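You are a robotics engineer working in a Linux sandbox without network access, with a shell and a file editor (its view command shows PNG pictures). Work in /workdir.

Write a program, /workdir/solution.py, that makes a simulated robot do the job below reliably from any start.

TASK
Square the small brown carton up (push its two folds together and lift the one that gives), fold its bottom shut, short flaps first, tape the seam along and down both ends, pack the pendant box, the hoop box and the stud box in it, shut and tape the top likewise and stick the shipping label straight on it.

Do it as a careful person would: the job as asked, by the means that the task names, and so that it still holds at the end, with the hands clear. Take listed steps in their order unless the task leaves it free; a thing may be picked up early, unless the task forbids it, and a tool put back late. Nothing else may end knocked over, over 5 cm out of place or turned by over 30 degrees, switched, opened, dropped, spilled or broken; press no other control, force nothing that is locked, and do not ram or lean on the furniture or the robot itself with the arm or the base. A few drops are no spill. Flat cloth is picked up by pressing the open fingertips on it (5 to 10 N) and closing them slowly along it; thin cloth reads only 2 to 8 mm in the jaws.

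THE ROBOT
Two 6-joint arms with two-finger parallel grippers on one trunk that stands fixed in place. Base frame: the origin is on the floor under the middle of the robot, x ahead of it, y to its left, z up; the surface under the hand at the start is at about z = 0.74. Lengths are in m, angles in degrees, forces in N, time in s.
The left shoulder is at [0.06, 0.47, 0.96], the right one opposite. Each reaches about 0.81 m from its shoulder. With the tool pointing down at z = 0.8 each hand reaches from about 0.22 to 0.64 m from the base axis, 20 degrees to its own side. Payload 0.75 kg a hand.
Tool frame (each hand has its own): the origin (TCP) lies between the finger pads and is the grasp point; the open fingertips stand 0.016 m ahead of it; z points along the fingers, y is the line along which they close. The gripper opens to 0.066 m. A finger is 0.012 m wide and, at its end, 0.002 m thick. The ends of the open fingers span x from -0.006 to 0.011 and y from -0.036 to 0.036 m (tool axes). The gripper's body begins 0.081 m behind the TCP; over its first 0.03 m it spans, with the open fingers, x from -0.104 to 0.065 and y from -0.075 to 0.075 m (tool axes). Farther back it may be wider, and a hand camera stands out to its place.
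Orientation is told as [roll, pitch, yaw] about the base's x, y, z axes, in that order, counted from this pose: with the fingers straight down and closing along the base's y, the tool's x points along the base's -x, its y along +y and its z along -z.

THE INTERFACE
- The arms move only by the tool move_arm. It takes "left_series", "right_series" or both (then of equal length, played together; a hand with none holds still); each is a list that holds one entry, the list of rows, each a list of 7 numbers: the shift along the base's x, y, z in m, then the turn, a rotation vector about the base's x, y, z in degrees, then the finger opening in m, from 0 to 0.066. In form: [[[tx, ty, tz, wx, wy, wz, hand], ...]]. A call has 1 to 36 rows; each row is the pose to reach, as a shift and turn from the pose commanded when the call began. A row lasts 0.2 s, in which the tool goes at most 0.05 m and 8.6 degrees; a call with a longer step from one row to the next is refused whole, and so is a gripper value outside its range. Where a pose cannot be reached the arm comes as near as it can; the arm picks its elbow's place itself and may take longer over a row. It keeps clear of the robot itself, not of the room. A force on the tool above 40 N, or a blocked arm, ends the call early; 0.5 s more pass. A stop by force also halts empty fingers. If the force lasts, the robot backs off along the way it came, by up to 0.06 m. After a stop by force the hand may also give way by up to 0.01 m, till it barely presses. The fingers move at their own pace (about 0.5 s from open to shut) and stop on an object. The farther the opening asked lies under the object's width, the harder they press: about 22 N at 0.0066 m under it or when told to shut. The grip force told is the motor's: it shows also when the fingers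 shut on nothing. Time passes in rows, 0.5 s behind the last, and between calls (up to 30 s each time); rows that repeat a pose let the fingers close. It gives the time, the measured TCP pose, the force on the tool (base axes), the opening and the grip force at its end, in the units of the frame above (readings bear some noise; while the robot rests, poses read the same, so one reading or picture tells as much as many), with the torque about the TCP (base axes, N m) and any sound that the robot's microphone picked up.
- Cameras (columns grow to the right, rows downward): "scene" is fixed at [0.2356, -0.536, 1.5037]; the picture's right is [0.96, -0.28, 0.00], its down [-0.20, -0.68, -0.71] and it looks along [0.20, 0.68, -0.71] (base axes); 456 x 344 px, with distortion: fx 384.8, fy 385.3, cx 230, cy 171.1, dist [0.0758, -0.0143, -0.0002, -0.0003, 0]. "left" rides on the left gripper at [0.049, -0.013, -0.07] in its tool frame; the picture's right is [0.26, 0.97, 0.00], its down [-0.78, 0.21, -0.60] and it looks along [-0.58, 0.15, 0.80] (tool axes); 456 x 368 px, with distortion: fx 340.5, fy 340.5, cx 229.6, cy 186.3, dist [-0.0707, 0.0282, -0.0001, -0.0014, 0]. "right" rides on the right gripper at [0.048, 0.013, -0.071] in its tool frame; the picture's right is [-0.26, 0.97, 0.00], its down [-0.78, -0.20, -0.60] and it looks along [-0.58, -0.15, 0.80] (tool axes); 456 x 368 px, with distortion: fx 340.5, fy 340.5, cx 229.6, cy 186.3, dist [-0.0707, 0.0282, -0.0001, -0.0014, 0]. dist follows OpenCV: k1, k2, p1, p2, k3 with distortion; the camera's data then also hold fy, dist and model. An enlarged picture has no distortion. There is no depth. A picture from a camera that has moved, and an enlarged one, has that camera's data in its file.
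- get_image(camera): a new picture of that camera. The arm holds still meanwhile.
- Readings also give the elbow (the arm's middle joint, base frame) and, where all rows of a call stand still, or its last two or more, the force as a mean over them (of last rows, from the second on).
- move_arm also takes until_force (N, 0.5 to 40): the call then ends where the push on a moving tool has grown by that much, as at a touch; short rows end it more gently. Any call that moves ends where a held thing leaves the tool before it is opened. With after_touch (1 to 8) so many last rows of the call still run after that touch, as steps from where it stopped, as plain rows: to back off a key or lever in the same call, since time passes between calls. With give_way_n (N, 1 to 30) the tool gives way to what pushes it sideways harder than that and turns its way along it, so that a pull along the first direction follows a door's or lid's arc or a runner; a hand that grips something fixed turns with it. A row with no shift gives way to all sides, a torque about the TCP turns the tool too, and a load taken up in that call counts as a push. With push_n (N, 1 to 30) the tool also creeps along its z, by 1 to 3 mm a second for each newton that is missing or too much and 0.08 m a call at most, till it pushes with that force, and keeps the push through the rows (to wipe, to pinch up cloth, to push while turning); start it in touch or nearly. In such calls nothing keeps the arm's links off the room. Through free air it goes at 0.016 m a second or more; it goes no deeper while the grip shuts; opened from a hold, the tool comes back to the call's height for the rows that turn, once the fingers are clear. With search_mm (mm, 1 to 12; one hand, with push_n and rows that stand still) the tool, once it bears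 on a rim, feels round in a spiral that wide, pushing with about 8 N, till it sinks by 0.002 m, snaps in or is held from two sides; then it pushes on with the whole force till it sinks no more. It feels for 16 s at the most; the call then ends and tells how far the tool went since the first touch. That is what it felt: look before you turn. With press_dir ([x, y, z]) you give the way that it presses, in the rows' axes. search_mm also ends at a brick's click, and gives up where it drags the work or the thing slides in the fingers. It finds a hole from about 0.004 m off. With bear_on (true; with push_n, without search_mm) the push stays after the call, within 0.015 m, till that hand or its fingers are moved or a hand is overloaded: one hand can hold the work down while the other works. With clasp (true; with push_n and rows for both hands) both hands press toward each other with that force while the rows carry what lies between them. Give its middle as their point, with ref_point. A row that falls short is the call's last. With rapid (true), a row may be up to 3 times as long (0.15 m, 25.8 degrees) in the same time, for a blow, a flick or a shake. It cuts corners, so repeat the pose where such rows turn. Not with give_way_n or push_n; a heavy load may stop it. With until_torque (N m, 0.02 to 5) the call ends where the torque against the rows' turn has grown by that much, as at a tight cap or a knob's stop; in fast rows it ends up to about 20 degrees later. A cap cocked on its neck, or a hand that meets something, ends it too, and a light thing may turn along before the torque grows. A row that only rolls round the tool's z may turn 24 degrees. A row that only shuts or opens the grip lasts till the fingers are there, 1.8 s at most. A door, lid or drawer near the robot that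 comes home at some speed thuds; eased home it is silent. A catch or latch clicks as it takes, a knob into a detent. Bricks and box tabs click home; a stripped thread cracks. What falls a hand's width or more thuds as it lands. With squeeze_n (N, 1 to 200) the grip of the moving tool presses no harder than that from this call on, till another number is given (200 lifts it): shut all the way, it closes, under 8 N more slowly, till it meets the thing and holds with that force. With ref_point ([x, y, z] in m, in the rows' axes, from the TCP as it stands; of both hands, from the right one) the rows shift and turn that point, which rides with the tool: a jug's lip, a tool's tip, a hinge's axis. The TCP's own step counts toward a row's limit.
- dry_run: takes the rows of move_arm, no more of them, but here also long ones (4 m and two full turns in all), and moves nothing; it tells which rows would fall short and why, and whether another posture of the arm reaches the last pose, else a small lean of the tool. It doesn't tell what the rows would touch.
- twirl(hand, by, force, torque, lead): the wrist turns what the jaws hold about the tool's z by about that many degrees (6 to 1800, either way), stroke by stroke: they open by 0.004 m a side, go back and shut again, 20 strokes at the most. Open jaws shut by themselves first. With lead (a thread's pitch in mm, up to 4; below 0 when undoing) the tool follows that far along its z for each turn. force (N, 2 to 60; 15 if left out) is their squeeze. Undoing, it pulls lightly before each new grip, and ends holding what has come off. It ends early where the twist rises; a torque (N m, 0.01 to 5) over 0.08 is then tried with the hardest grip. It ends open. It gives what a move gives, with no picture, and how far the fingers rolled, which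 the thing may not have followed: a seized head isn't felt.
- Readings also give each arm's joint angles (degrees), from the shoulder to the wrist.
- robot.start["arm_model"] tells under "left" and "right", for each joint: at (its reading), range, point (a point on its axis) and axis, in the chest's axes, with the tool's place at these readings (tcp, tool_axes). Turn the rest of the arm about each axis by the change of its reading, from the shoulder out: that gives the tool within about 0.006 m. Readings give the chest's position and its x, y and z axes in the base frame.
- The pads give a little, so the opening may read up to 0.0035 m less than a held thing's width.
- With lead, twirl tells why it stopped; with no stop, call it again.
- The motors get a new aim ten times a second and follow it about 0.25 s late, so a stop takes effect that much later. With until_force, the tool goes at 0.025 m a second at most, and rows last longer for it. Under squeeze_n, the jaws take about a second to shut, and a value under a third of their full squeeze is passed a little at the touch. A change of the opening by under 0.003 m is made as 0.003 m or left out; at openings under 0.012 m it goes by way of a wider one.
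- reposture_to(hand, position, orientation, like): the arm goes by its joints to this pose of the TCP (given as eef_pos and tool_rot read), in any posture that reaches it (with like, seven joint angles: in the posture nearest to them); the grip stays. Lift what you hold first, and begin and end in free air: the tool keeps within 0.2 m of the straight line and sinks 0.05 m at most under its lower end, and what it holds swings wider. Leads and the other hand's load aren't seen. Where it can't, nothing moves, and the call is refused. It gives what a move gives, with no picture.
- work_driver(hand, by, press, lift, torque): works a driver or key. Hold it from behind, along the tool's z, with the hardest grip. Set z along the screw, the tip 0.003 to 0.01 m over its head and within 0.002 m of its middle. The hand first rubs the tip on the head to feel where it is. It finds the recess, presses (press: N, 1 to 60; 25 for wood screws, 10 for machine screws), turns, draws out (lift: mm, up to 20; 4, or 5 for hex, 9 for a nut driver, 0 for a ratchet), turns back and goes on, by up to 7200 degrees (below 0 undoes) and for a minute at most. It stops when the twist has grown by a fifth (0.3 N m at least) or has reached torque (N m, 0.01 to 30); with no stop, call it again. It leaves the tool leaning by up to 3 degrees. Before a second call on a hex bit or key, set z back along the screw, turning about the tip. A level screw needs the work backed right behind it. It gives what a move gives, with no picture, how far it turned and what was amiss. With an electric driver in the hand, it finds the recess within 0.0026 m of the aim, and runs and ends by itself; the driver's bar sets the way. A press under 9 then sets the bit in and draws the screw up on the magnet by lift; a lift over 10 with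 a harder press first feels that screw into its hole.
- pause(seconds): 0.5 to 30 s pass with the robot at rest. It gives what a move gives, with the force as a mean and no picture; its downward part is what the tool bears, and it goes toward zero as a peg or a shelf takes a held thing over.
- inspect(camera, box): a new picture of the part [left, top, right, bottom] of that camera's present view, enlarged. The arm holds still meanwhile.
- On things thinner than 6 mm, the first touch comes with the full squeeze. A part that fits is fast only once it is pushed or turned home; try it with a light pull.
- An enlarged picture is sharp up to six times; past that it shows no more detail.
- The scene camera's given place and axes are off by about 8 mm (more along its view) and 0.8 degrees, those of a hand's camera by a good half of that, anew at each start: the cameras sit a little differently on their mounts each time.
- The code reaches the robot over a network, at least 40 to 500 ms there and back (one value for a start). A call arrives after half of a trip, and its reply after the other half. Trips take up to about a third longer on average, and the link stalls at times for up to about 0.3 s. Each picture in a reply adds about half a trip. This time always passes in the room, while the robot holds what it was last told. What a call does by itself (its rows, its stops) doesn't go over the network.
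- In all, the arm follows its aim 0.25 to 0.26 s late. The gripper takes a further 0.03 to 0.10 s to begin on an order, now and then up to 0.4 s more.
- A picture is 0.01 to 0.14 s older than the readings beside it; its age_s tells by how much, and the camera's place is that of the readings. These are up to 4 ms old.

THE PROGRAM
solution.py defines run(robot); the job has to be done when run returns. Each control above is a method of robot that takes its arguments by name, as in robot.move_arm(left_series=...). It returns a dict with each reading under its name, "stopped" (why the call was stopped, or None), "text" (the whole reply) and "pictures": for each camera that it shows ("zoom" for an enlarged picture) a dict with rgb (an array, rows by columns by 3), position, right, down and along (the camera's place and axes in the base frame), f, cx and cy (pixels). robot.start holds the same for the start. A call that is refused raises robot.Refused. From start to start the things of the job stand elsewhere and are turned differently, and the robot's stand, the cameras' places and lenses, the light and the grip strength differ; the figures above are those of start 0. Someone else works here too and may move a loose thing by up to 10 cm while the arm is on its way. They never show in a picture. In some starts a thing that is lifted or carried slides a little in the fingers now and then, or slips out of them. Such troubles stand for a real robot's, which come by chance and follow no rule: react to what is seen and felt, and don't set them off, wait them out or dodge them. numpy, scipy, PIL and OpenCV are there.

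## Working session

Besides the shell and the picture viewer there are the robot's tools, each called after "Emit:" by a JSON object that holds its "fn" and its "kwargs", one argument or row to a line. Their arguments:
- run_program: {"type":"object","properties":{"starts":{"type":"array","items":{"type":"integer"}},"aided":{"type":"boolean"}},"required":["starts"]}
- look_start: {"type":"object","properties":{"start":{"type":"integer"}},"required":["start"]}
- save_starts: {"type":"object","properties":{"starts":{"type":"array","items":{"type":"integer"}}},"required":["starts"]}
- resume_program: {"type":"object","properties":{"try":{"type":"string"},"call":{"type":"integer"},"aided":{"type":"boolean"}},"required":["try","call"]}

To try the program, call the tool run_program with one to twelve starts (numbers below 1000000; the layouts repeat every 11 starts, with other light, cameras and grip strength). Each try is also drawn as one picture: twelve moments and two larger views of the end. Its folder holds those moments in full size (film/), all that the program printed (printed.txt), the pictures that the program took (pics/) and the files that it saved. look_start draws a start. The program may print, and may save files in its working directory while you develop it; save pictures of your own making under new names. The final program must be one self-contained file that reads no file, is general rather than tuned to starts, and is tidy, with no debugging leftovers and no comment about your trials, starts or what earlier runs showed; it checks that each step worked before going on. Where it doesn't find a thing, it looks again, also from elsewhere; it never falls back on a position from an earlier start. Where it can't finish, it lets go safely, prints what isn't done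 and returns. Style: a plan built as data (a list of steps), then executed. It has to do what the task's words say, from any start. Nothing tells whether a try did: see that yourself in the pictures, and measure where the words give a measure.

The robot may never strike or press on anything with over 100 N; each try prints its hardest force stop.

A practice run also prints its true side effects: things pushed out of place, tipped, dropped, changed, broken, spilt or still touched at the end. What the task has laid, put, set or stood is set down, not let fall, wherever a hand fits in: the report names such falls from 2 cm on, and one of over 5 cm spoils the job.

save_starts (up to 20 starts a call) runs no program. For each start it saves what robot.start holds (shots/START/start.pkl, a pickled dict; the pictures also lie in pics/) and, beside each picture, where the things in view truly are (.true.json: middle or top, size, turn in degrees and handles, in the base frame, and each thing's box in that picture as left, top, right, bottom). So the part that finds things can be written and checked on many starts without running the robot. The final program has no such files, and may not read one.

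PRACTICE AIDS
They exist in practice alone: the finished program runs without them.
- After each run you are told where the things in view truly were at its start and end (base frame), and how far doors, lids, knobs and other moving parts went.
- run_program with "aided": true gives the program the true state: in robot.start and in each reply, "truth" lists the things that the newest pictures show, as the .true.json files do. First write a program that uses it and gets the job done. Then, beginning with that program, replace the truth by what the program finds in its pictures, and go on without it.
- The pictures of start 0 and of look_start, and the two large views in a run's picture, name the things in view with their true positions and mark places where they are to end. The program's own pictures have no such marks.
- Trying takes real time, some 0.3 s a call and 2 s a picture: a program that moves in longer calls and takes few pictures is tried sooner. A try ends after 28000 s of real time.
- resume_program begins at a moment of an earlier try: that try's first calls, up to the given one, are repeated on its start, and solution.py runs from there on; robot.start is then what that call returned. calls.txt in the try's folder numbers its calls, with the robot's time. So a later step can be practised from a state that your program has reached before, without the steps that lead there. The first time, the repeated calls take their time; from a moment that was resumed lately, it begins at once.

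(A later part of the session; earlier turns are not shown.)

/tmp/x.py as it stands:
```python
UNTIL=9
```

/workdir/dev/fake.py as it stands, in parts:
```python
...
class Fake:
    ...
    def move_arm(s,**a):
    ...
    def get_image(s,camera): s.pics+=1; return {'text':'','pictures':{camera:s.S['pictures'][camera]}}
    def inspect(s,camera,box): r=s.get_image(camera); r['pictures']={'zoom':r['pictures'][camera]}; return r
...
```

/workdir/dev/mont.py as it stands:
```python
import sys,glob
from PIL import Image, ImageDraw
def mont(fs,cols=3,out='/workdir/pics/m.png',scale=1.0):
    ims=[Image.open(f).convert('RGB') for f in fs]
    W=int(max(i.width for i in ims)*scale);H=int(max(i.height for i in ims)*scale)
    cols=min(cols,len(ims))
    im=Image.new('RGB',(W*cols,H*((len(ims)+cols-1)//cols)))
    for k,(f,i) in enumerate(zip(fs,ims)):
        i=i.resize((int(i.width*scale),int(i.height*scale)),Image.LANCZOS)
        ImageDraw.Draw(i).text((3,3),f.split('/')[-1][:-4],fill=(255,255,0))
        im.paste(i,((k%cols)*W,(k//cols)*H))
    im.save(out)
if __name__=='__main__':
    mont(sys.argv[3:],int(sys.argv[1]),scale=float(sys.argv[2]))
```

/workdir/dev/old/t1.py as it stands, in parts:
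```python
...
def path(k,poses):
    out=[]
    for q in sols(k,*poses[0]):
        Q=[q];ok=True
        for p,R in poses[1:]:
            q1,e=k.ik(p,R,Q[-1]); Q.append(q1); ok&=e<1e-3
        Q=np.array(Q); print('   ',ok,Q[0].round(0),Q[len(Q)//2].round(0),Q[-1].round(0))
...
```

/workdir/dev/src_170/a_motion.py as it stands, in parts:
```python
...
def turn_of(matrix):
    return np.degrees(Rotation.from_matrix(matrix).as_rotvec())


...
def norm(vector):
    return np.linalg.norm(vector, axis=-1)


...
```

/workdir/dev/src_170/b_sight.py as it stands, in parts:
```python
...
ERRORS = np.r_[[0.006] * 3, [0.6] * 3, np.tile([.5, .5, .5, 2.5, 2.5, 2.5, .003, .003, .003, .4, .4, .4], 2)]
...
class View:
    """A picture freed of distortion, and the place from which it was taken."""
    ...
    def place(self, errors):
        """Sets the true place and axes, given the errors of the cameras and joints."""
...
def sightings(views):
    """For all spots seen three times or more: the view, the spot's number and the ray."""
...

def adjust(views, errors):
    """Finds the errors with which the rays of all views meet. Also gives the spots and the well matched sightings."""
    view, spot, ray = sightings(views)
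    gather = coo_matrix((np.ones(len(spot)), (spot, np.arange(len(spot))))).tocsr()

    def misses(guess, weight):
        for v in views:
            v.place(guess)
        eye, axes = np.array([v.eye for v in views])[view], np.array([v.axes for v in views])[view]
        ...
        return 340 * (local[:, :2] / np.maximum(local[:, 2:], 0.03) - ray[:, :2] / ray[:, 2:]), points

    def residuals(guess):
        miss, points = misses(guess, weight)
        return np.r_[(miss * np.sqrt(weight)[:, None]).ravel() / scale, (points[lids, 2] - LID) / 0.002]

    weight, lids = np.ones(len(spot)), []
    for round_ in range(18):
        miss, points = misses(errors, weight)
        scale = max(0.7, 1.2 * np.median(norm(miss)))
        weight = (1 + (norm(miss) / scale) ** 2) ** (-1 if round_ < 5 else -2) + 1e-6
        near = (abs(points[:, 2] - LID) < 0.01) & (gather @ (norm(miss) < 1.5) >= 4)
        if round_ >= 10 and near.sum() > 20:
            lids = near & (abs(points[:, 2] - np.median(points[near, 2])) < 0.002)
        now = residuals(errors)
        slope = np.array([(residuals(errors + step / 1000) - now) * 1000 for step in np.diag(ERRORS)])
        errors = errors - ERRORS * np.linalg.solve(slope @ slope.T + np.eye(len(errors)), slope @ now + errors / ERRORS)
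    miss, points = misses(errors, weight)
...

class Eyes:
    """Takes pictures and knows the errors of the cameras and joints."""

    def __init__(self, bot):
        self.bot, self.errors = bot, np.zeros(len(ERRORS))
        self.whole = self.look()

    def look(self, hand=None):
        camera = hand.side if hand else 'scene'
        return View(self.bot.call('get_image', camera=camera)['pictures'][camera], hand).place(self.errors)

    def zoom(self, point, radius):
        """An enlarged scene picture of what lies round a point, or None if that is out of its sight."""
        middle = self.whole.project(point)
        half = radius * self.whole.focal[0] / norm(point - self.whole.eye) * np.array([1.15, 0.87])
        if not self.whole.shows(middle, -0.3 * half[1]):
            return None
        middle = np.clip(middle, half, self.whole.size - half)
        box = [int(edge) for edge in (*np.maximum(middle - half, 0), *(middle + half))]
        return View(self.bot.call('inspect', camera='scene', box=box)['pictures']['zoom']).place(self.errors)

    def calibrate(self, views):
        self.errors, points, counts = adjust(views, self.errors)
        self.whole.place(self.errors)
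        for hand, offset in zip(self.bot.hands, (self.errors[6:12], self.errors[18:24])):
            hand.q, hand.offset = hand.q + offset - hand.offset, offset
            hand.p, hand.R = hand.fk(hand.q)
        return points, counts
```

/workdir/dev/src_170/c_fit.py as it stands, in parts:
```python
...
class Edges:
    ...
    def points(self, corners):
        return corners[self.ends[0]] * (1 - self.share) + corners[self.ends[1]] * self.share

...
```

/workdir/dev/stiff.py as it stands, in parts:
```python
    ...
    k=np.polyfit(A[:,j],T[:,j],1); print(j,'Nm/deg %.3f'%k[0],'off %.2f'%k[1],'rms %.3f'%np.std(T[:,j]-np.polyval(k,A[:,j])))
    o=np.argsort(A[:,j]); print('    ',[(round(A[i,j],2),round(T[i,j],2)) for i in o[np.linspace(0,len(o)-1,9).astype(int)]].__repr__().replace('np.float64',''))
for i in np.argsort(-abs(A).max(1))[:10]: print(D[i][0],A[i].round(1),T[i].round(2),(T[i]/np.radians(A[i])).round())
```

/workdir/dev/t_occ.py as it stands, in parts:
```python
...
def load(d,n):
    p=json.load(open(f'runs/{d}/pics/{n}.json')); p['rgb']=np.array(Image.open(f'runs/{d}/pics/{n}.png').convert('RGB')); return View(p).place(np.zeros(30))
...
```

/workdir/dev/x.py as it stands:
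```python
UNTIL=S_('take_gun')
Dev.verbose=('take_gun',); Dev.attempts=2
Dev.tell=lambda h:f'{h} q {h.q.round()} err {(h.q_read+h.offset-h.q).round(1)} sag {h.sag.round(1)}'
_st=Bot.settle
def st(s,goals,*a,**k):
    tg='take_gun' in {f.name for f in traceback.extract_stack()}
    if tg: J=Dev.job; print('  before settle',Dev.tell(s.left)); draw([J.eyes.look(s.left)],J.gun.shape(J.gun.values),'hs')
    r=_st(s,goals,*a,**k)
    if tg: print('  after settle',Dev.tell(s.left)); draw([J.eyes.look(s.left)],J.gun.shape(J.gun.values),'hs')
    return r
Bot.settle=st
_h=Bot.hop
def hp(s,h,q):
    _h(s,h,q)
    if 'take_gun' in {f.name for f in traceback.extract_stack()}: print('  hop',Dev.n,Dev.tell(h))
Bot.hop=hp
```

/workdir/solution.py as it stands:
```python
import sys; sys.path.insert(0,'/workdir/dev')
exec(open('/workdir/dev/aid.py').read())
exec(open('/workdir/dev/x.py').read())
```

```bash
cd /workdir; grep -v "^   #" runs/174_start1088/log.txt | sed 's/| c \[.*//' | cut -c1-230 | tail -24; python3 dev/mont.py 4 0.55 runs/174_start1088/hs_*.png runs/170_start1088/pics/390_zoom.png runs/170_start1088/pics/405_zoom.png runs/170_start1088/pics/418_zoom.png runs/171_start1088/pics/397_left.png runs/171_start1088/pics/398_zoom.png $(ls runs/174_start1088/pics/*zoom.png | tail -1)
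```

```text
== 11 ('fold_far_flap',) done: call 339 t 520 rss 164
  f31 carton s q0.63 [0.402 0.136] [-102, 88, 86, 87, 51, 34] err [-2, 0, 0, 0, -3, -1, -2, 1] 0s
  f32 carton s q0.61 [0.401 0.118] [-100, 90, 87, 86, 47, 32] err [-2, 1, 0, 0, 0, 0, -1, -1] 0s
  fold 2: 45 true 47
  fold 3: 32 true 33
  f33 carton s q0.69 [0.4   0.117] [-101, 90, 87, 86, 45, 33] err [-2, 0, 0, 0, 0, -1, -2, 1] 0s
== 12 ('true_up',) done: call 363 t 555 rss 160
== 13 ('place_for_taping',) done: call 364 t 556 rss 160
  hop 366 l [0.286 0.476 0.946] lag [ 0 -1 -3] F [1 0 5] w 0.0500 q [  0. -29. 139.  -3.  59. -52.] err [ 0.4  1.1 -0.1 -0.2  0.1  0.5] sag [-0.2 -0.3  0.8  0.  -0.1 -0. ]
  hop 367 l [0.308 0.479 0.887] lag [ 0 -2 -3] F [1 0 3] w 0.0500 q [   0.  -17.  144.   -5.   43. -105.] err [ 0.5  1.2 -0.3 -0.3  0.2  0.2] sag [-0.2 -0.3  0.8  0.  -0.1 -0. ]
  hop 368 l [0.313 0.479 0.828] lag [-1 -2 -4] F [1 0 3] w 0.0500 q [   0.   -6.  148.   -8.   26. -157.] err [ 0.5  1.  -0.3 -0.4  0.2  0.3] sag [-0.2 -0.3  0.8  0.  -0.1 -0. ]
  f34 tape g s q0.61 [0.384 0.52 ] [12] err [0, -3, 2] 0s
  hop 370 l [0.314 0.479 0.829] lag [ 0  2 -3] F [-2  2 -4] w 0.0500 q [   1.   -5.  148.   -9.   27. -154.] err [-0.4  0.8 -0.3  0.3  0.2 -0.4] sag [ 0.3  0.7  0.5 -0.4  0.1  0.3]
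 371 take_g:42 l [0.314 0.476 0.804] lag [ 0 -1  3] F [2 2 4] w 0.0500 q [   1.    1.  149.  -12.   19. -150.] err [ 0.2 -0.9  0.5  0.2 -0.4  0.1] sag [ 0.1  0.6  0.7  0.1 -0.1 -0. ] 
  before settle l [0.314 0.476 0.804] lag [ 0 -1  3] F [2 2 4] w 0.0500 q [   1.    1.  149.  -12.   19. -150.] err [ 0.2 -0.9  0.5  0.2 -0.4  0.1] sag [ 0.1  0.6  0.7  0.1 -0.1 -0. ]
 376 settle(3) {l [0.312 0.478 0.799] lag [2 0 0] F [1 1 4] w 0.0500: array([0.314, 0.477, 0.802])} 
  after settle l [0.312 0.478 0.799] lag [2 0 0] F [1 1 4] w 0.0500 q [   1.    2.  150.  -13.   17. -149.] err [ 0.1  0.3 -0.5 -0.7  0.2  0.6] sag [ 0.1  0.6  0.7  0.1 -0.1 -0. ]
 379 take_g:44 l [0.319 0.476 0.772] lag [ 4 -2  0] F [-5 -1  2] w 0.0500 q [   1.    9.  150.  -22.   11. -140.] err [ 0.2  0.4 -0.5 -0.1 -0.4  0.2] sag [ 0.1  0.6  0.7  0.1 -0.1 -0. ] 
 381 take_g:46 l [0.321 0.476 0.772] lag [ 6 -1  0] F [-2  0  3] w 0.0230 q [   1.    9.  150.  -22.   11. -140.] err [ 0.2  0.5 -0.8 -0.4 -0.4  0.2] sag [ 0.1  0.6  0.7  0.1 -0.1 -0. ] 
 383 take_g:47 l [0.359 0.494 0.916] lag [-2  2 -2] F [ 0 -1 -9] w 0.0219 q [  -2.  -10.  131.   -4.   48. -162.] err [-0.2  0.   0.3 -0.1  0.3  0.2] sag [ 0.1  0.6  0.7  0.1 -0.1 -0. ] 
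 385 take_g:48 l [0.359 0.492 0.917] lag [-2  0 -1] F [  2   1 -10] w 0.0216 q [  -2.  -10.  131.   -4.   48. -162.] err [-0.2  0.   0.2  0.3  0.4 -0.7] sag [ 0.1  0.6  0.7  0.1 -0.1 -0. ] 
   taken, grip 32 roller [-396   27 -117] err [-8 14  6] [4 1 1] th -27 axis u,z [-17  42]
== 14 ('take_gun',) done: call 388 t 578 rss 163
END t 578
```

View /workdir/pics/m.png

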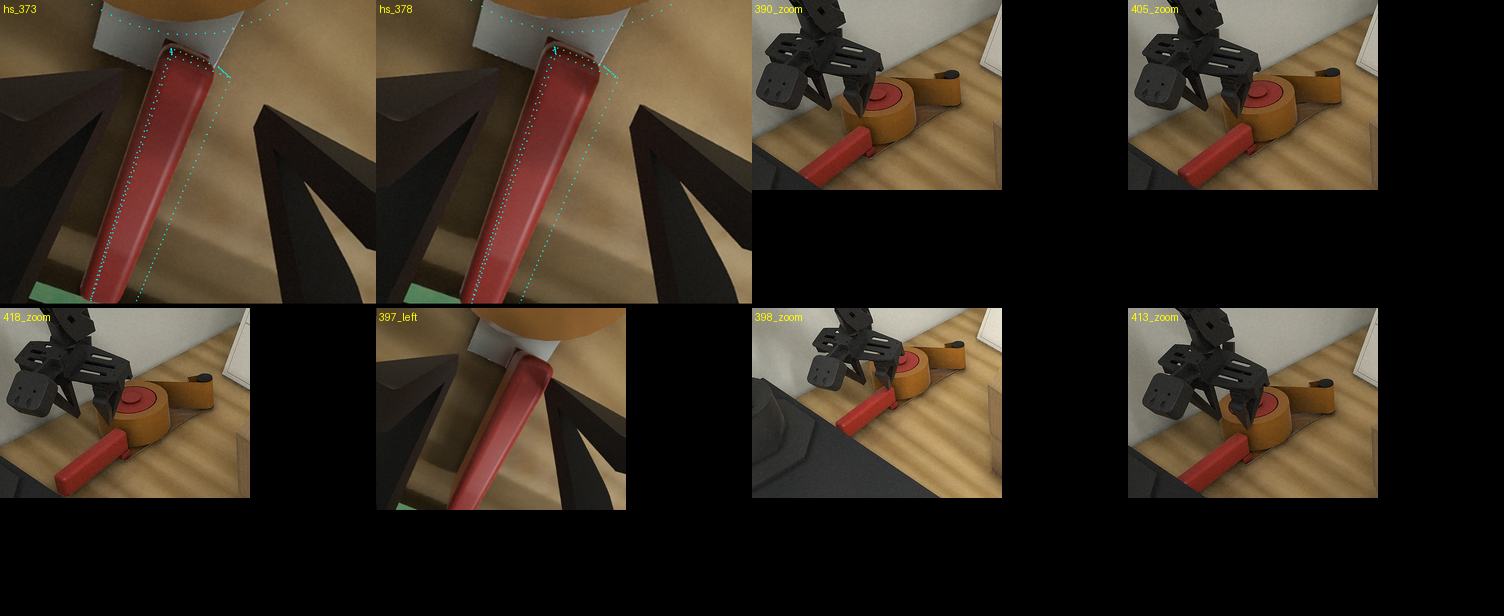

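```bash
cd /workdir && for n in 008_zoom 015_left 053_left 097_right; do md5sum runs/170_start1088/pics/$n.png runs/174_start1088/pics/$n.png runs/173_start1088/pics/$n.png 2>&1 | cut -c1-8 | tr '\n' ' '; echo; done; ls runs/174_start1088/pics | grep png | head -30 | tr '\n' ' '; echo; ls runs/170_start1088/pics | grep png | sed -n '60,85p' | tr '\n' ' '; echo; sed -n '355,425p' runs/170_start1088/calls.txt | tr '\n' ';'; head -3 runs/170_start1088/calls.txt; wc -l runs/170_start1088/calls.txt; cat runs/170_start1088/pics/390_zoom.json; head -c 600 runs/171_start1088/solution.py
```

```text
cd260abe 9c6a6bd2 4150c819 
3dc68195 56c6fb40 5c28c3c0 
425a5187 5168f767 e07c9843 
4258997f 3bac426d ce3a86d1 
000_left.png 000_right.png 000_scene.png 001_scene.png 008_zoom.png 009_zoom.png 010_zoom.png 011_zoom.png 015_left.png 018_left.png 020_left.png 027_left.png 036_left.png 039_left.png 042_left.png 045_left.png 050_left.png 053_left.png 059_right.png 063_right.png 065_right.png 071_right.png 080_right.png 084_right.png 086_right.png 089_right.png 094_right.png 097_right.png 107_zoom.png 108_right.png 
332_zoom.png 333_right.png 339_zoom.png 340_right.png 359_zoom.png 367_zoom.png 379_zoom.png 385_zoom.png 390_zoom.png 405_zoom.png 418_zoom.png 431_left.png 432_zoom.png 436_right.png 440_zoom.png 453_zoom.png 454_right.png 477_zoom.png 478_right.png 500_zoom.png 501_zoom.png 502_left.png 510_zoom.png 523_zoom.png 524_left.png 525_right.png 
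355 549.1 s reposture_to;356 550.6 s reposture_to;357 551.7 s reposture_to;358 553.1 s reposture_to;359 554.6 s reposture_to;360 556.0 s reposture_to;361 556.1 s inspect;362 557.3 s reposture_to;363 558.3 s move_arm;364 559.6 s move_arm;365 563.3 s move_arm;366 565.1 s move_arm;367 566.5 s reposture_to;368 568.0 s reposture_to;369 569.5 s reposture_to;370 570.6 s reposture_to;371 572.2 s reposture_to;372 573.7 s reposture_to;373 575.1 s reposture_to;374 575.2 s inspect;375 576.4 s reposture_to;376 577.4 s move_arm;377 578.8 s move_arm;378 582.0 s move_arm;379 585.6 s move_arm;380 586.9 s move_arm;381 590.1 s reposture_to;382 591.6 s reposture_to;383 593.0 s reposture_to;384 594.4 s reposture_to;385 595.8 s reposture_to;386 595.9 s get_image;387 597.1 s inspect;388 598.5 s move_arm;389 600.0 s reposture_to;390 601.6 s reposture_to;391 601.7 s get_image;392 605.5 s reposture_to;393 607.3 s reposture_to;394 608.5 s move_arm;395 608.6 s inspect;396 610.3 s move_arm;397 616.0 s reposture_to;398 617.8 s reposture_to;399 619.7 s reposture_to;400 621.6 s reposture_to;401 622.6 s move_arm;402 623.6 s move_arm;403 624.4 s move_arm;404 625.3 s move_arm;405 628.3 s move_arm;406 630.3 s move_arm;407 630.5 s inspect;408 631.0 s get_image;409 633.9 s move_arm;410 634.7 s move_arm;411 636.2 s move_arm;412 637.4 s move_arm;413 639.4 s move_arm;414 641.4 s move_arm;415 642.8 s move_arm;416 643.6 s move_arm;417 645.2 s move_arm;418 646.2 s move_arm;419 649.2 s move_arm;420 651.2 s move_arm;421 653.9 s move_arm;422 657.1 s move_arm;423 658.1 s reposture_to;424 659.3 s move_arm;425 660.1 s move_arm;1 0.1 s get_image
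2 1.0 s reposture_to
3 1.8 s reposture_to
900 runs/170_start1088/calls.txt
{"position": [-0.2175, -0.309, 1.4289], "right": [0.6561, -0.7547, 0.0], "down": [-0.468, -0.4069, -0.7845], "along": [0.5921, 0.5147, -0.6201], "f": 1462.7, "cx": 504.1, "cy": 308.1, "age_s": 0.048}import numpy as np
def run(robot):
    s=robot.start; print(*[l for l in s['text'].split('\n') if l.startswith(('left','stopped'))],sep='\n')
    r=robot.get_image(camera='scene'); print([t for t in r['truth'] if 'gun' in t['name']])
    robot.get_image(camera='left')
    robot.inspect(camera='scene',box=[40,90,220,226])
```

```bash
cd /workdir && sed -n '340,354p' runs/170_start1088/calls.txt | tr '\n' ';'; cat > solution.py <<'EOF'
import numpy as np
def show(s): print(*[l for l in s['text'].split('\n') if l.startswith(('left_eef','left_tool','left_ft_f','left_joint','stopped'))])
def run(robot):
    s=robot.start; show(s); print(s['arm_model']['left']['range'] if 'arm_model' in s else '')
    robot.get_image(camera='left')
    robot.inspect(camera='scene',box=[40,90,220,226])
    for k in range(5):
        r=robot.move_arm(left_series=[[[0,0,-0.006,0,0,0,0.05]]]); show(r)
        if k in (1,4) or r['stopped']: robot.get_image(camera='left'); robot.inspect(camera='scene',box=[40,90,220,226])
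        if r['stopped']: break
EOF
```

```text
340 525.9 s reposture_to;341 528.0 s reposture_to;342 528.0 s inspect;343 532.0 s move_arm;344 533.6 s reposture_to;345 535.1 s reposture_to;346 536.5 s reposture_to;347 536.6 s inspect;348 537.8 s reposture_to;349 538.7 s move_arm;350 539.5 s move_arm;351 540.6 s move_arm;352 544.3 s move_arm;353 546.1 s move_arm;354 547.6 s reposture_to;
```

Emit:
{"fn": "resume_program", "kwargs": {
  "try": "170_start1088",
  "call": 350
}}

```text
start 1088: the program ran to its end; ended at 541 s after 5 calls; force stops 1, the hardest at 40 N; side effects: tape gun is still touched; picture: runs/175_start1088/film.png
truly, at the start (base frame, m): pendant box middle [0.347, 0.066, 0.757], turned 19.0 degrees; small brown carton inside top [0.286, 0.181, 0.819], turned 8.0 degrees; hoop box middle [0.242, -0.111, 0.757], turned -96.0 degrees; stud box middle [0.395, -0.042, 0.757], turned -25.0 degrees; shipping label middle [0.57, -0.018, 0.815], turned -106.0 degrees; small brown carton back top flap middle [0.416, 0.324, 0.751], turned to 0.0 degrees (shut 90.0, open 0.0); small brown carton back wall middle [0.428, 0.241, 0.751], turned to 178.0 degrees (shut 90.0, open 0.0); leaflet middle [0.687, 0.31, 0.873], turned -95.0 degrees; red tape gun middle [0.354, 0.504, 0.769], turned 10.0 degrees; small brown carton back bottom flap middle [0.44, 0.158, 0.751], turned to 0.0 degrees (shut 90.0, open 0.0); small brown carton front top flap middle [0.268, 0.303, 0.742], turned to -0.0 degrees (shut 90.0, open 0.0); small brown carton left top flap middle [0.244, 0.295, 0.748], turned to 0.0 degrees (shut 90.0, open 0.0); small brown carton left wall middle [0.255, 0.216, 0.748], turned to 2.0 degrees (shut 90.0, open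 0.0); small brown carton left bottom flap middle [0.266, 0.137, 0.748], turned to 0.0 degrees (shut 90.0, open 0.0); small brown carton front bottom flap middle [0.292, 0.137, 0.742], turned to -0.0 degrees (shut 90.0, open 0.0); label feeder middle [0.607, -0.029, 0.777], turned -106.0 degrees
truly, at the end (base frame, m): small brown carton middle [0.32, 0.13, 0.861], turned -100.0 degrees; hoop box middle [0.31, -0.604, 0.757], turned -91.0 degrees; shipping label middle [0.57, -0.018, 0.815], turned -106.0 degrees; red tape gun middle [0.36, 0.504, 0.769], turned 10.0 degrees; small brown carton left bottom flap middle [0.407, 0.179, 0.905], turned to 86.8 degrees (shut 90.0, open 0.0); small brown carton front top flap middle [0.32, 0.13, 0.778], turned to -0.5 degrees (shut 90.0, open 0.0); small brown carton front bottom flap middle [0.347, 0.125, 0.934], turned to 46.3 degrees (shut 90.0, open 0.0); hook bar middle [0.447, -0.52, 0.748], turned -90.0 degrees; leaflet middle [0.687, 0.31, 0.873], turned -95.0 degrees; small brown carton back wall middle [0.471, 0.102, 0.861], turned to 90.4 degrees (shut 90.0, open 0.0); small brown carton back bottom flap middle [0.451, 0.105, 0.939], turned to 32.2 degrees (shut 90.0, open 0.0)
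truly, parts that move: small brown carton back top flap turns from 90 (shut) to 0 (open) degrees: 0 at the start, -0.4 to 4 on the way, 1.8 at the end; small brown carton back wall turns from 90 (shut) to 0 (open) degrees: 178 at the start, 45 to 178 on the way, 90.4 at the end; small brown carton back bottom flap turns from 90 (shut) to 0 (open) degrees: 0 at the start, 0 to 69 on the way, 32.2 at the end; small brown carton front top flap turns from 90 (shut) to 0 (open) degrees: -0 at the start, -1.4 to 3.3 on the way, -0.5 at the end; small brown carton left top flap turns from 90 (shut) to 0 (open) degrees: 0 at the start, 0 to 0 on the way, 0 at the end; small brown carton left wall turns from 90 (shut) to 0 (open) degrees: 2 at the start, 2 to 135 on the way, 89.6 at the end; small brown carton left bottom flap turns from 90 (shut) to 0 (open) degrees: 0 at the start, 0 to 91.9 on the way, 86.8 at the end; small brown carton front bottom flap turns from 90 (shut) to 0 (open) degrees: -0 at the start, -0 to 90.3 on the way, 46.3 at the end
left_eef_pos: [0.3109, 0.4965, 0.8021] left_tool_rot: [1.9, 13.3, -156.6] left_ft_force: [-6.6, -0.7, 25.3] left_joint angles: [-4.0, 0.5, 0.0, 150.7, -9.5, 15.7, -152.1]
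[[-175.0, 175.0], [-104.0, 70.0], [0.0, 0.0], [2.0, 178.0], [-175.0, 175.0], [-105.0, 126.0], [-175.0, 175.0]]
left_eef_pos: [0.3162, 0.4962, 0.8023] left_tool_rot: [2.7, 14.8, -156.2] left_ft_force: [-2.0, -1.0, 5.2] left_joint angles: [-4.0, 0.8, 0.0, 150.8, -10.3, 13.7, -150.9] stopped in row 1 (left hand): the force on the tool passed its limit at 40 N (the readings are from after the stop); the commanded pose is now the measured one
```

```bash
cd /workdir && for f in runs/170_start1088/pics/{390,405,418}_zoom.json $(ls runs/174_start1088/pics/*zoom.json | tail -1) $(ls runs/173_start1088/pics/*zoom.json | sed -n '5,7p'); do python3 -c "
import json,sys; d=json.load(open('$f')); print('$f',d['f'],d['cx'],d['cy'],d['position'])"; done; python3 - <<'EOF'
import sys,json,pickle,glob
import numpy as np
np.set_printoptions(precision=4,suppress=True,linewidth=190)
for f in sorted(glob.glob('/workdir/src/[a-y]_*.py')): exec(compile(open(f).read(),f,'exec'))
for r in ('173','174'):
    d=pickle.load(open(glob.glob(f'runs/{r}_start1088/mark_00*')[0],'rb')); print(d['errors'][:18]); print(d['job']['gun'][2]['values'],d['job']['gun'][2]['quality'])
EOF
python3 dev/mont.py 3 1 runs/175_start1088/pics/*left.png runs/175_start1088/pics/*zoom.png | tail -1; ls runs/175_start1088/pics
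```

```text
runs/170_start1088/pics/390_zoom.json 1462.7 504.1 308.1 [-0.2175, -0.309, 1.4289]
runs/170_start1088/pics/405_zoom.json 1462.7 504.1 308.1 [-0.2175, -0.309, 1.4289]
runs/170_start1088/pics/418_zoom.json 1461.8 494.4 311.2 [-0.2175, -0.309, 1.4289]
runs/174_start1088/pics/413_zoom.json 1413.4 496.3 303.6 [-0.2175, -0.309, 1.4289]
runs/173_start1088/pics/107_zoom.json 1423.5 496.5 306.0 [-0.2175, -0.309, 1.4289]
runs/173_start1088/pics/136_zoom.json 1413.6 494.7 303.6 [-0.2175, -0.309, 1.4289]
runs/173_start1088/pics/143_zoom.json 1422.7 499.5 309.1 [-0.2175, -0.309, 1.4289]
[ 0.0073  0.0019  0.0075  0.1982 -0.133   0.6539  0.9452  0.0142 -0.2909 -3.2861  1.1595  2.0443 -0.002   0.0004 -0.0034 -0.0373 -0.2345 -0.0476]
[ 0.384   0.5217 10.0862] 0.7822501844185923
[ 0.0083  0.0037  0.0051  0.205  -0.1694  0.577   0.9493  0.0404 -0.276  -3.2726  1.1559  1.9787 -0.0023  0.0004 -0.0022 -0.1057 -0.2786 -0.0416]
[ 0.3844  0.5206 10.0616] 0.7700761547400307
395_left.json
395_left.png
396_zoom.json
396_zoom.png
398_left.json
398_left.png
399_zoom.json
399_zoom.png
```

```bash
cd /workdir && cat > dev/recal.py <<'EOF'
"""recal.py: redoes the survey's calibration from a run's saved pictures"""
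import sys,json,pickle,glob,time
import numpy as np
np.set_printoptions(precision=2,suppress=True,linewidth=220)
for f in sorted(glob.glob('/workdir/src/[a-y]_*.py')): exec(compile(open(f).read(),f,'exec'))
from PIL import Image
from scipy.optimize import least_squares
def mkhand(side):
    h=object.__new__(Hand); h.side=side; h.sign=1 if side=='left' else -1; h.shoulder=SH*[1,h.sign,1]; return h
class H0: pass
def find_shoulder():
    s=pickle.load(open(glob.glob('/workdir/shots/*/start.pkl')[0],'rb')); return np.add(s['arm_model']['left']['point'][1],s['chest position'])
SH=find_shoulder(); HANDS={s:mkhand(s) for s in('left','right')}; MOUNT={}
for f in sorted(glob.glob('/workdir/runs/174_start1088/find_*.pkl')):
    for v in pickle.load(open(f,'rb'))['views']:
        if v['hand'] and v['hand'] not in MOUNT:
            p,R=HANDS[v['hand']].fk(v['q']); MOUNT[v['hand']]=R.T@(v['told'][0]-p),R.T@v['told'][1]
def views_of(run):
    fs=sorted(glob.glob(f'/workdir/runs/{run}/pics/*.json')); fs=[f for f in fs if int(f.split('/')[-1].split('_')[0])>1]; out=[]; n={'left':0,'right':0}
    for f in fs:
        p=json.load(open(f)); cam=f[:-5].split('_')[-1]
        if n['right']==10: break
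        p['rgb']=np.array(Image.open(f[:-4]+'png').convert('RGB')); v=View(p)
        if cam in n:
            h=v.hand=HANDS[cam]; m=MOUNT[cam]
            def res(q): P,R=h.fk(q); return np.r_[(P+R@m[0]-v.told[0])*1000,turn_of(R@m[1]@v.told[1].T)*5]
            r=least_squares(res,LOOKS[n[cam]]); v.q=r.x; n[cam]+=1; v.fitcost=r.cost
        out.append(v.place(np.zeros(len(ERRORS))))
    return out
def show(e): return f"{e[:3]*1000} {e[3:6]} | {e[6:12]} | {e[18:24]}"
if __name__=='__main__':
    for run in sys.argv[1:]:
        V=views_of(run); t=time.time(); e,P,c=adjust(V,np.zeros(len(ERRORS))); print(run,show(e),len(P),c,'%.0fs'%(time.time()-t))
EOF
ls shots | head -3; python3 dev/recal.py 170_start1088 173_start1088 174_start1088; nproc
```

```text
0
1
10
170_start1088 [ 34.74 -57.18 -11.85] [3.5  0.45 2.83] | [ 0.9  -0.1  -0.25 -3.29  1.16  2.16] | [ 0.54  0.35 -0.46 -0.54 -0.18  2.03] 277 [ 63  56   5  53  65  41  40  40  48  78  76  78  21  41 106  59  51  66  95  77  75 117  18  43] 5s
173_start1088 [7.04 2.06 7.82] [ 0.18 -0.13  0.65] | [ 0.92  0.02 -0.29 -3.28  1.15  2.03] | [ 0.6   0.39 -0.46 -0.52 -0.19  2.19] 303 [ 61  50   0  47  77  47  42  43  48 105  95  87  24  65  97  48  45  68  86  81  91 109  22  47] 5s
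174_start1088 [8.92 3.35 5.46] [ 0.24 -0.12  0.57] | [ 0.93  0.04 -0.29 -3.27  1.15  1.96] | [ 0.59  0.36 -0.43 -0.48 -0.19  2.25] 300 [ 49  48   0  42  79  53  50  52  55  85 100  81  27  53  96  47  48  77  88  68  92 105  27  45] 5s
2
```

```bash
cd /workdir && cat > dev/cache_cal.py <<'EOF'
__name__='x'; exec(open('/workdir/dev/recal.py').read())
import os
cv2.setNumThreads(1)
runs=sorted([r.split('/')[-1] for r in glob.glob('/workdir/runs/1[0-9][0-9]_start*') if os.path.exists(r+'/pics/008_zoom.png') or len(glob.glob(r+'/pics/00*_zoom.png'))],reverse=True)
os.makedirs('/workdir/cal',exist_ok=True)
for run in runs[int(sys.argv[1])::2]:
    if os.path.exists(f'cal/{run}.pkl'): continue
    try:
        V=views_of(run)
        if sum(v.hand is not None for v in V)!=20 or max(getattr(v,'fitcost',0) for v in V)>50: print('skip',run,len(V),max(getattr(v,'fitcost',0) for v in V)); continue
        S=sightings(V); pickle.dump(([dict(hand=v.hand and v.hand.side,q=v.q,told=v.told) for v in V],S),open(f'cal/{run}.pkl','wb'))
    except Exception as e: print(run,repr(e))
EOF
export OMP_NUM_THREADS=1 OPENBLAS_NUM_THREADS=1; ls -d runs/1[0-9][0-9]_start* | wc -l; time (timeout 200 python3 dev/cache_cal.py 0 & timeout 200 python3 dev/cache_cal.py 1; wait) 2>&1 | tail -20; ls cal | wc -l
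```

```text
196
89
real	3m20.016s
user	6m24.532s
sys	0m7.927s
```

```bash
cd /workdir && cat > dev/allcal.py <<'EOF'
__name__='x'; exec(open('/workdir/dev/recal.py').read())
from multiprocessing import Pool
def load(f):
    D,S=pickle.load(open(f,'rb')); V=[]
    for d in D:
        v=object.__new__(View); v.hand=d['hand'] and HANDS[d['hand']]; v.q=d['q']; v.told=d['told']; V.append(v)
    return V,S
def one(f):
    V,S=load(f); globals()['sightings']=lambda views:S
    e,P,c=adjust(V,np.zeros(len(ERRORS))); return f[4:-4],e,len(P),c
if len(sys.argv)>1:
    with Pool(2) as p: R=p.map(one,sorted(glob.glob('cal/'+(sys.argv[2] if len(sys.argv)>2 else '*')+'.pkl')))
    pickle.dump(R,open(f'/tmp/cal_{sys.argv[1]}.pkl','wb'))
    R.sort(key=lambda r:-norm(r[1][:6]/ERRORS[:6]))
    for n,e,k,c in R[:14]: print(n,'%.1f %.1f'%(norm(e[:6]/ERRORS[:6]),norm(e[6:]/ERRORS[6:])),(e[:3]*1000).round(),e[3:6].round(1),k,c[:len(c)-20])
    E=np.array([r[1] for r in R]); print('robust sd',1.48*np.median(abs(E/ERRORS),0))
EOF
export OMP_NUM_THREADS=1 OPENBLAS_NUM_THREADS=1; time python3 dev/allcal.py old
```

```text
Traceback (most recent call last):
  File "/workdir/dev/allcal.py", line 12, in <module>
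    with Pool(2) as p: R=p.map(one,sorted(glob.glob('cal/'+(sys.argv[2] if len(sys.argv)>2 else '*')+'.pkl')))
                         ~~~~~^^^^^^^^^^^^^^^^^^^^^^^^^^^^^^^^^^^^^^^^^^^^^^^^^^^^^^^^^^^^^^^^^^^^^^^^^^^^^^^^
_pickle.PicklingError: Can't pickle <function one at 0x7f7cd04e9440>: import of module 'x' failed

real	0m0.556s
user	0m0.462s
sys	0m0.084s
```

```bash
cd /workdir && sed -i "1s/.*/__name__='x'; exec(open('\/workdir\/dev\/recal.py').read()); __name__='__main__'/" dev/allcal.py && export OMP_NUM_THREADS=1 OPENBLAS_NUM_THREADS=1; time python3 dev/allcal.py old
```

```text
170_start1088 13.6 3.7 [ 35. -57. -12.] [3.5 0.4 2.8] 277 [63 56  5 53]
155_start1069 4.8 3.3 [25.  7. -9.] [0.8 0.3 0.1] 306 [59 21  0 66]
147_start1046 3.4 4.5 [-11. -14.   3.] [ 0.2  0.5 -0.7] 429 [93 25  0 35]
147_start1044 3.4 3.7 [-9. -3.  7.] [-0.5 -0.   1.6] 328 [55 62  0 34]
157_start1019 3.1 5.3 [  6.  -2. -10.] [-1.2  0.2 -0.9] 294 [48 51  0 63]
151_start10 3.0 5.8 [-11. -11.  -6.] [ 0.2 -0.5  0.5] 322 [64 46  8 54]
173_start1087 2.9 4.5 [ -5. -10.  10.] [-0.5 -0.1  0.7] 321 [51 25  0  6]
141_start1032 2.8 4.1 [-12.  -1.   8.] [ 0.6  0.5 -0.5] 304 [77 28  0 24]
156_start1075 2.8 4.5 [-10.   5.  -1.] [0.9 0.9 0.3] 288 [47 19  0 32]
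154_start1064 2.7 4.3 [13. -8. -2.] [ 0.1  0.  -0.6] 461 [ 7 32  0 48]
155_start1067 2.7 4.3 [  8.   2. -13.] [ 0.2 -0.5  0.1] 412 [110   9   0  23]
151_start1052 2.7 3.4 [  7.   6. -12.] [ 0.2  0.1 -0.6] 367 [52 40  0 36]
141_start1030 2.7 3.7 [-8.  6.  7.] [ 0.7 -0.4 -0.5] 389 [42 38  0 88]
147_start1041 2.6 4.8 [ 2.  2. -8.] [ 0.6  0.5 -1.1] 358 [49 22  0 53]
robust sd [1.13 0.71 1.22 0.77 0.72 1.14 2.29 0.81 0.9  1.04 0.63 0.74 1.34 0.93 1.7  0.58 0.69 0.15 1.79 0.75 0.97 1.   0.54 0.8  1.17 0.7  1.32 0.6  0.81 0.15]
real	1m5.088s
user	1m59.056s
sys	0m0.230s
```

```bash
cd /workdir && cat > /tmp/t.py <<'EOF'
import sys; sys.argv=sys.argv[:1]
exec(open('/workdir/dev/allcal.py').read())
src=open('src/b_sight.py').read(); a=src.index('def adjust'); b=src.index('class Eyes')
code=src[a:b].replace("    miss, points = misses(errors, weight)\n    good","        print(round_,'%.2f'%scale,(errors[:6]/ERRORS[:6]).round(1),norm(miss)[view==2].round(1),[np.median(norm(miss)[view==k]).round(1) for k in (0,1,3)])\n    miss, points = misses(errors, weight)\n    print(points[spot[view==2]],[view[spot==s] for s in spot[view==2]])\n    good")
exec(code)
one('cal/170_start1088.pkl'); one('cal/155_start1069.pkl')
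EOF
python3 /tmp/t.py | sed 's/np.float64//g'
```

```text
0 13.81 [ 0.7  0.8  0.1  0.7 -0.8  0.2] [142.7   0.9   0.5   4.9   1.9   0.4   0.7   1.1] [(4.5), (3.7), (3.6)]
1 2.35 [ 0.2 -0.9 -3.3  1.7 -2.8  1.4] [163.4   0.6   0.7   0.8   0.6   0.5   0.3   0.3] [(0.8), (0.8), (0.7)]
2 1.05 [ 1.8 -0.9 -4.   1.9 -2.3  1.7] [173.7   0.4   0.7   0.9   0.5   0.5   0.4   0.3] [(0.4), (0.5), (0.4)]
3 0.76 [  7.7 -12.9  -9.2   9.1  -1.3   5.9] [175.1   0.1   0.5   0.9   0.5   0.3   0.2   0.2] [(0.4), (0.3), (0.4)]
4 1.10 [ 4.3 -4.9 -0.   3.2  0.6  2.8] [175.8   0.2   0.6   4.2   3.    0.4   0.1   0.4] [(0.9), (1.2), (1.0)]
5 0.70 [ 17.5 -20.8   2.2  10.4   7.1   9.2] [174.9   0.1   0.5   1.2   0.5   0.3   0.1   0.4] [(0.4), (0.4), (0.3)]
6 0.92 [ 7.7 -9.4  2.   4.   2.   5.5] [175.1   0.2   0.6   3.5   1.3   0.6   0.1   0.3] [(0.5), (0.7), (0.4)]
7 0.70 [ 1.3  2.5  5.3 -1.2  1.1  0.3] [174.9   0.1   9.    1.3   0.    0.5   0.1  11.8] [(0.2), (0.3), (0.2)]
8 0.70 [1.5 0.9 2.2 0.1 0.1 0.9] [174.5   0.1   0.5   0.5   0.5   2.1   0.1   0.3] [(0.1), (0.3), (0.1)]
9 0.70 [-2.7  3.9 -3.8 -1.  -4.3  0.1] [174.9   0.1   0.5   0.1   0.1   0.3   0.1   0.2] [(0.1), (0.2), (0.1)]
10 0.70 [ 0.5  1.   0.4  0.  -0.9  1. ] [174.9   0.1   0.6   0.1   0.3   5.    0.1   0.3] [(0.3), (0.4), (0.2)]
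11 0.70 [-0.1  1.2 -2.   0.2 -2.2  1. ] [175.    0.1   0.6   0.1   0.1   0.3   0.1   0.3] [(0.1), (0.1), (0.1)]
12 0.70 [ 0.9  0.4 -0.3  0.4 -1.   1.2] [175.    0.1   0.7   0.3   0.2   0.3   0.1   0.2] [(0.1), (0.2), (0.1)]
13 0.70 [-2.9  3.6 -4.6 -1.  -4.6  0.3] [175.    0.1   0.7   0.3   0.    0.3   0.1   0.2] [(0.1), (0.1), (0.1)]
14 0.70 [ 0.2  1.1 -0.1  0.  -1.2  1. ] [174.7   0.1   0.7   0.2   0.3   5.1   0.1   0.3] [(0.2), (0.3), (0.2)]
15 0.70 [ 0.9 -0.9 -2.4  1.2 -1.9  1.8] [174.9   0.1   0.7   0.2   0.1   0.3   0.1   0.3] [(0.1), (0.1), (0.1)]
16 0.70 [ 2.3 -2.2 -2.8  2.1 -1.4  2.3] [175.    0.1   0.8   0.6   0.3   0.3   0.1   0.2] [(0.1), (0.2), (0.2)]
17 0.70 [ 5.8 -9.5 -2.   5.8  0.7  4.7] [175.1   0.1   0.8   0.8   0.5   0.4   0.1   0.1] [(0.2), (0.2), (0.1)]
[[ 0.57 -0.09  0.75]
 [-0.12 -0.3   1.37]
 [ 0.66  0.48  0.7 ]
 [ 0.63  0.45  0.79]
 [ 0.63  0.44  0.78]
 [-0.18 -0.36  1.41]
 [-0.16 -0.34  1.4 ]
 [ 0.55  0.35  0.72]] [array([ 0,  2,  9, 10, 16, 17, 19, 22, 23]), array([2, 3, 9]), array([1, 2, 9]), array([ 2,  9, 15, 17]), array([ 2,  9, 13, 14, 18]), array([2, 3, 9]), array([1, 2, 9]), array([1, 2, 9])]
0 9.64 [ 0.5  0.2 -0.2  0.6 -0.4  0. ] [] [(1.1), (2.5), (1.4)]
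1 1.80 [ 0.5  0.4 -0.2  0.9 -0.2 -0. ] [] [(0.2), (0.3), (0.3)]
2 0.81 [ 1.4  1.2 -0.7  1.  -0.  -0. ] [] [(0.1), (0.1), (0.1)]
3 0.70 [ 1.7  1.4 -0.9  1.   0.  -0. ] [] [(0.0), (0.1), (0.0)]
4 0.70 [ 1.8  1.5 -1.   1.   0.  -0. ] [] [(0.0), (0.1), (0.0)]
5 0.70 [ 1.4  1.2 -1.   1.  -0.  -0. ] [] [(0.0), (0.1), (0.0)]
6 0.70 [ 2.7  1.2 -1.1  1.1  0.2  0.1] [] [(0.0), (0.1), (0.0)]
7 0.70 [ 2.7  0.9 -1.8  1.2  0.1  0.1] [] [(0.0), (0.0), (0.0)]
8 0.70 [ 3.8  1.  -1.5  1.2  0.3  0.3] [] [(0.0), (0.0), (0.0)]
9 0.70 [ 4.   1.  -1.5  1.2  0.4  0.3] [] [(0.0), (0.0), (0.0)]
10 0.70 [ 4.2  1.1 -1.4  1.2  0.5  0.3] [] [(0.0), (0.0), (0.0)]
11 0.70 [ 4.2  1.1 -1.5  1.3  0.5  0.2] [] [(0.0), (0.0), (0.0)]
12 0.70 [ 4.2  1.1 -1.5  1.3  0.5  0.2] [] [(0.0), (0.0), (0.0)]
13 0.70 [ 4.2  1.1 -1.5  1.3  0.5  0.2] [] [(0.0), (0.0), (0.0)]
14 0.70 [ 4.2  1.1 -1.5  1.3  0.5  0.2] [] [(0.0), (0.0), (0.0)]
15 0.70 [ 4.2  1.1 -1.5  1.3  0.5  0.2] [] [(0.0), (0.0), (0.0)]
16 0.70 [ 4.2  1.1 -1.5  1.3  0.5  0.2] [] [(0.0), (0.0), (0.0)]
17 0.70 [ 4.2  1.1 -1.5  1.3  0.5  0.2] [] [(0.0), (0.0), (0.0)]
[] []
```

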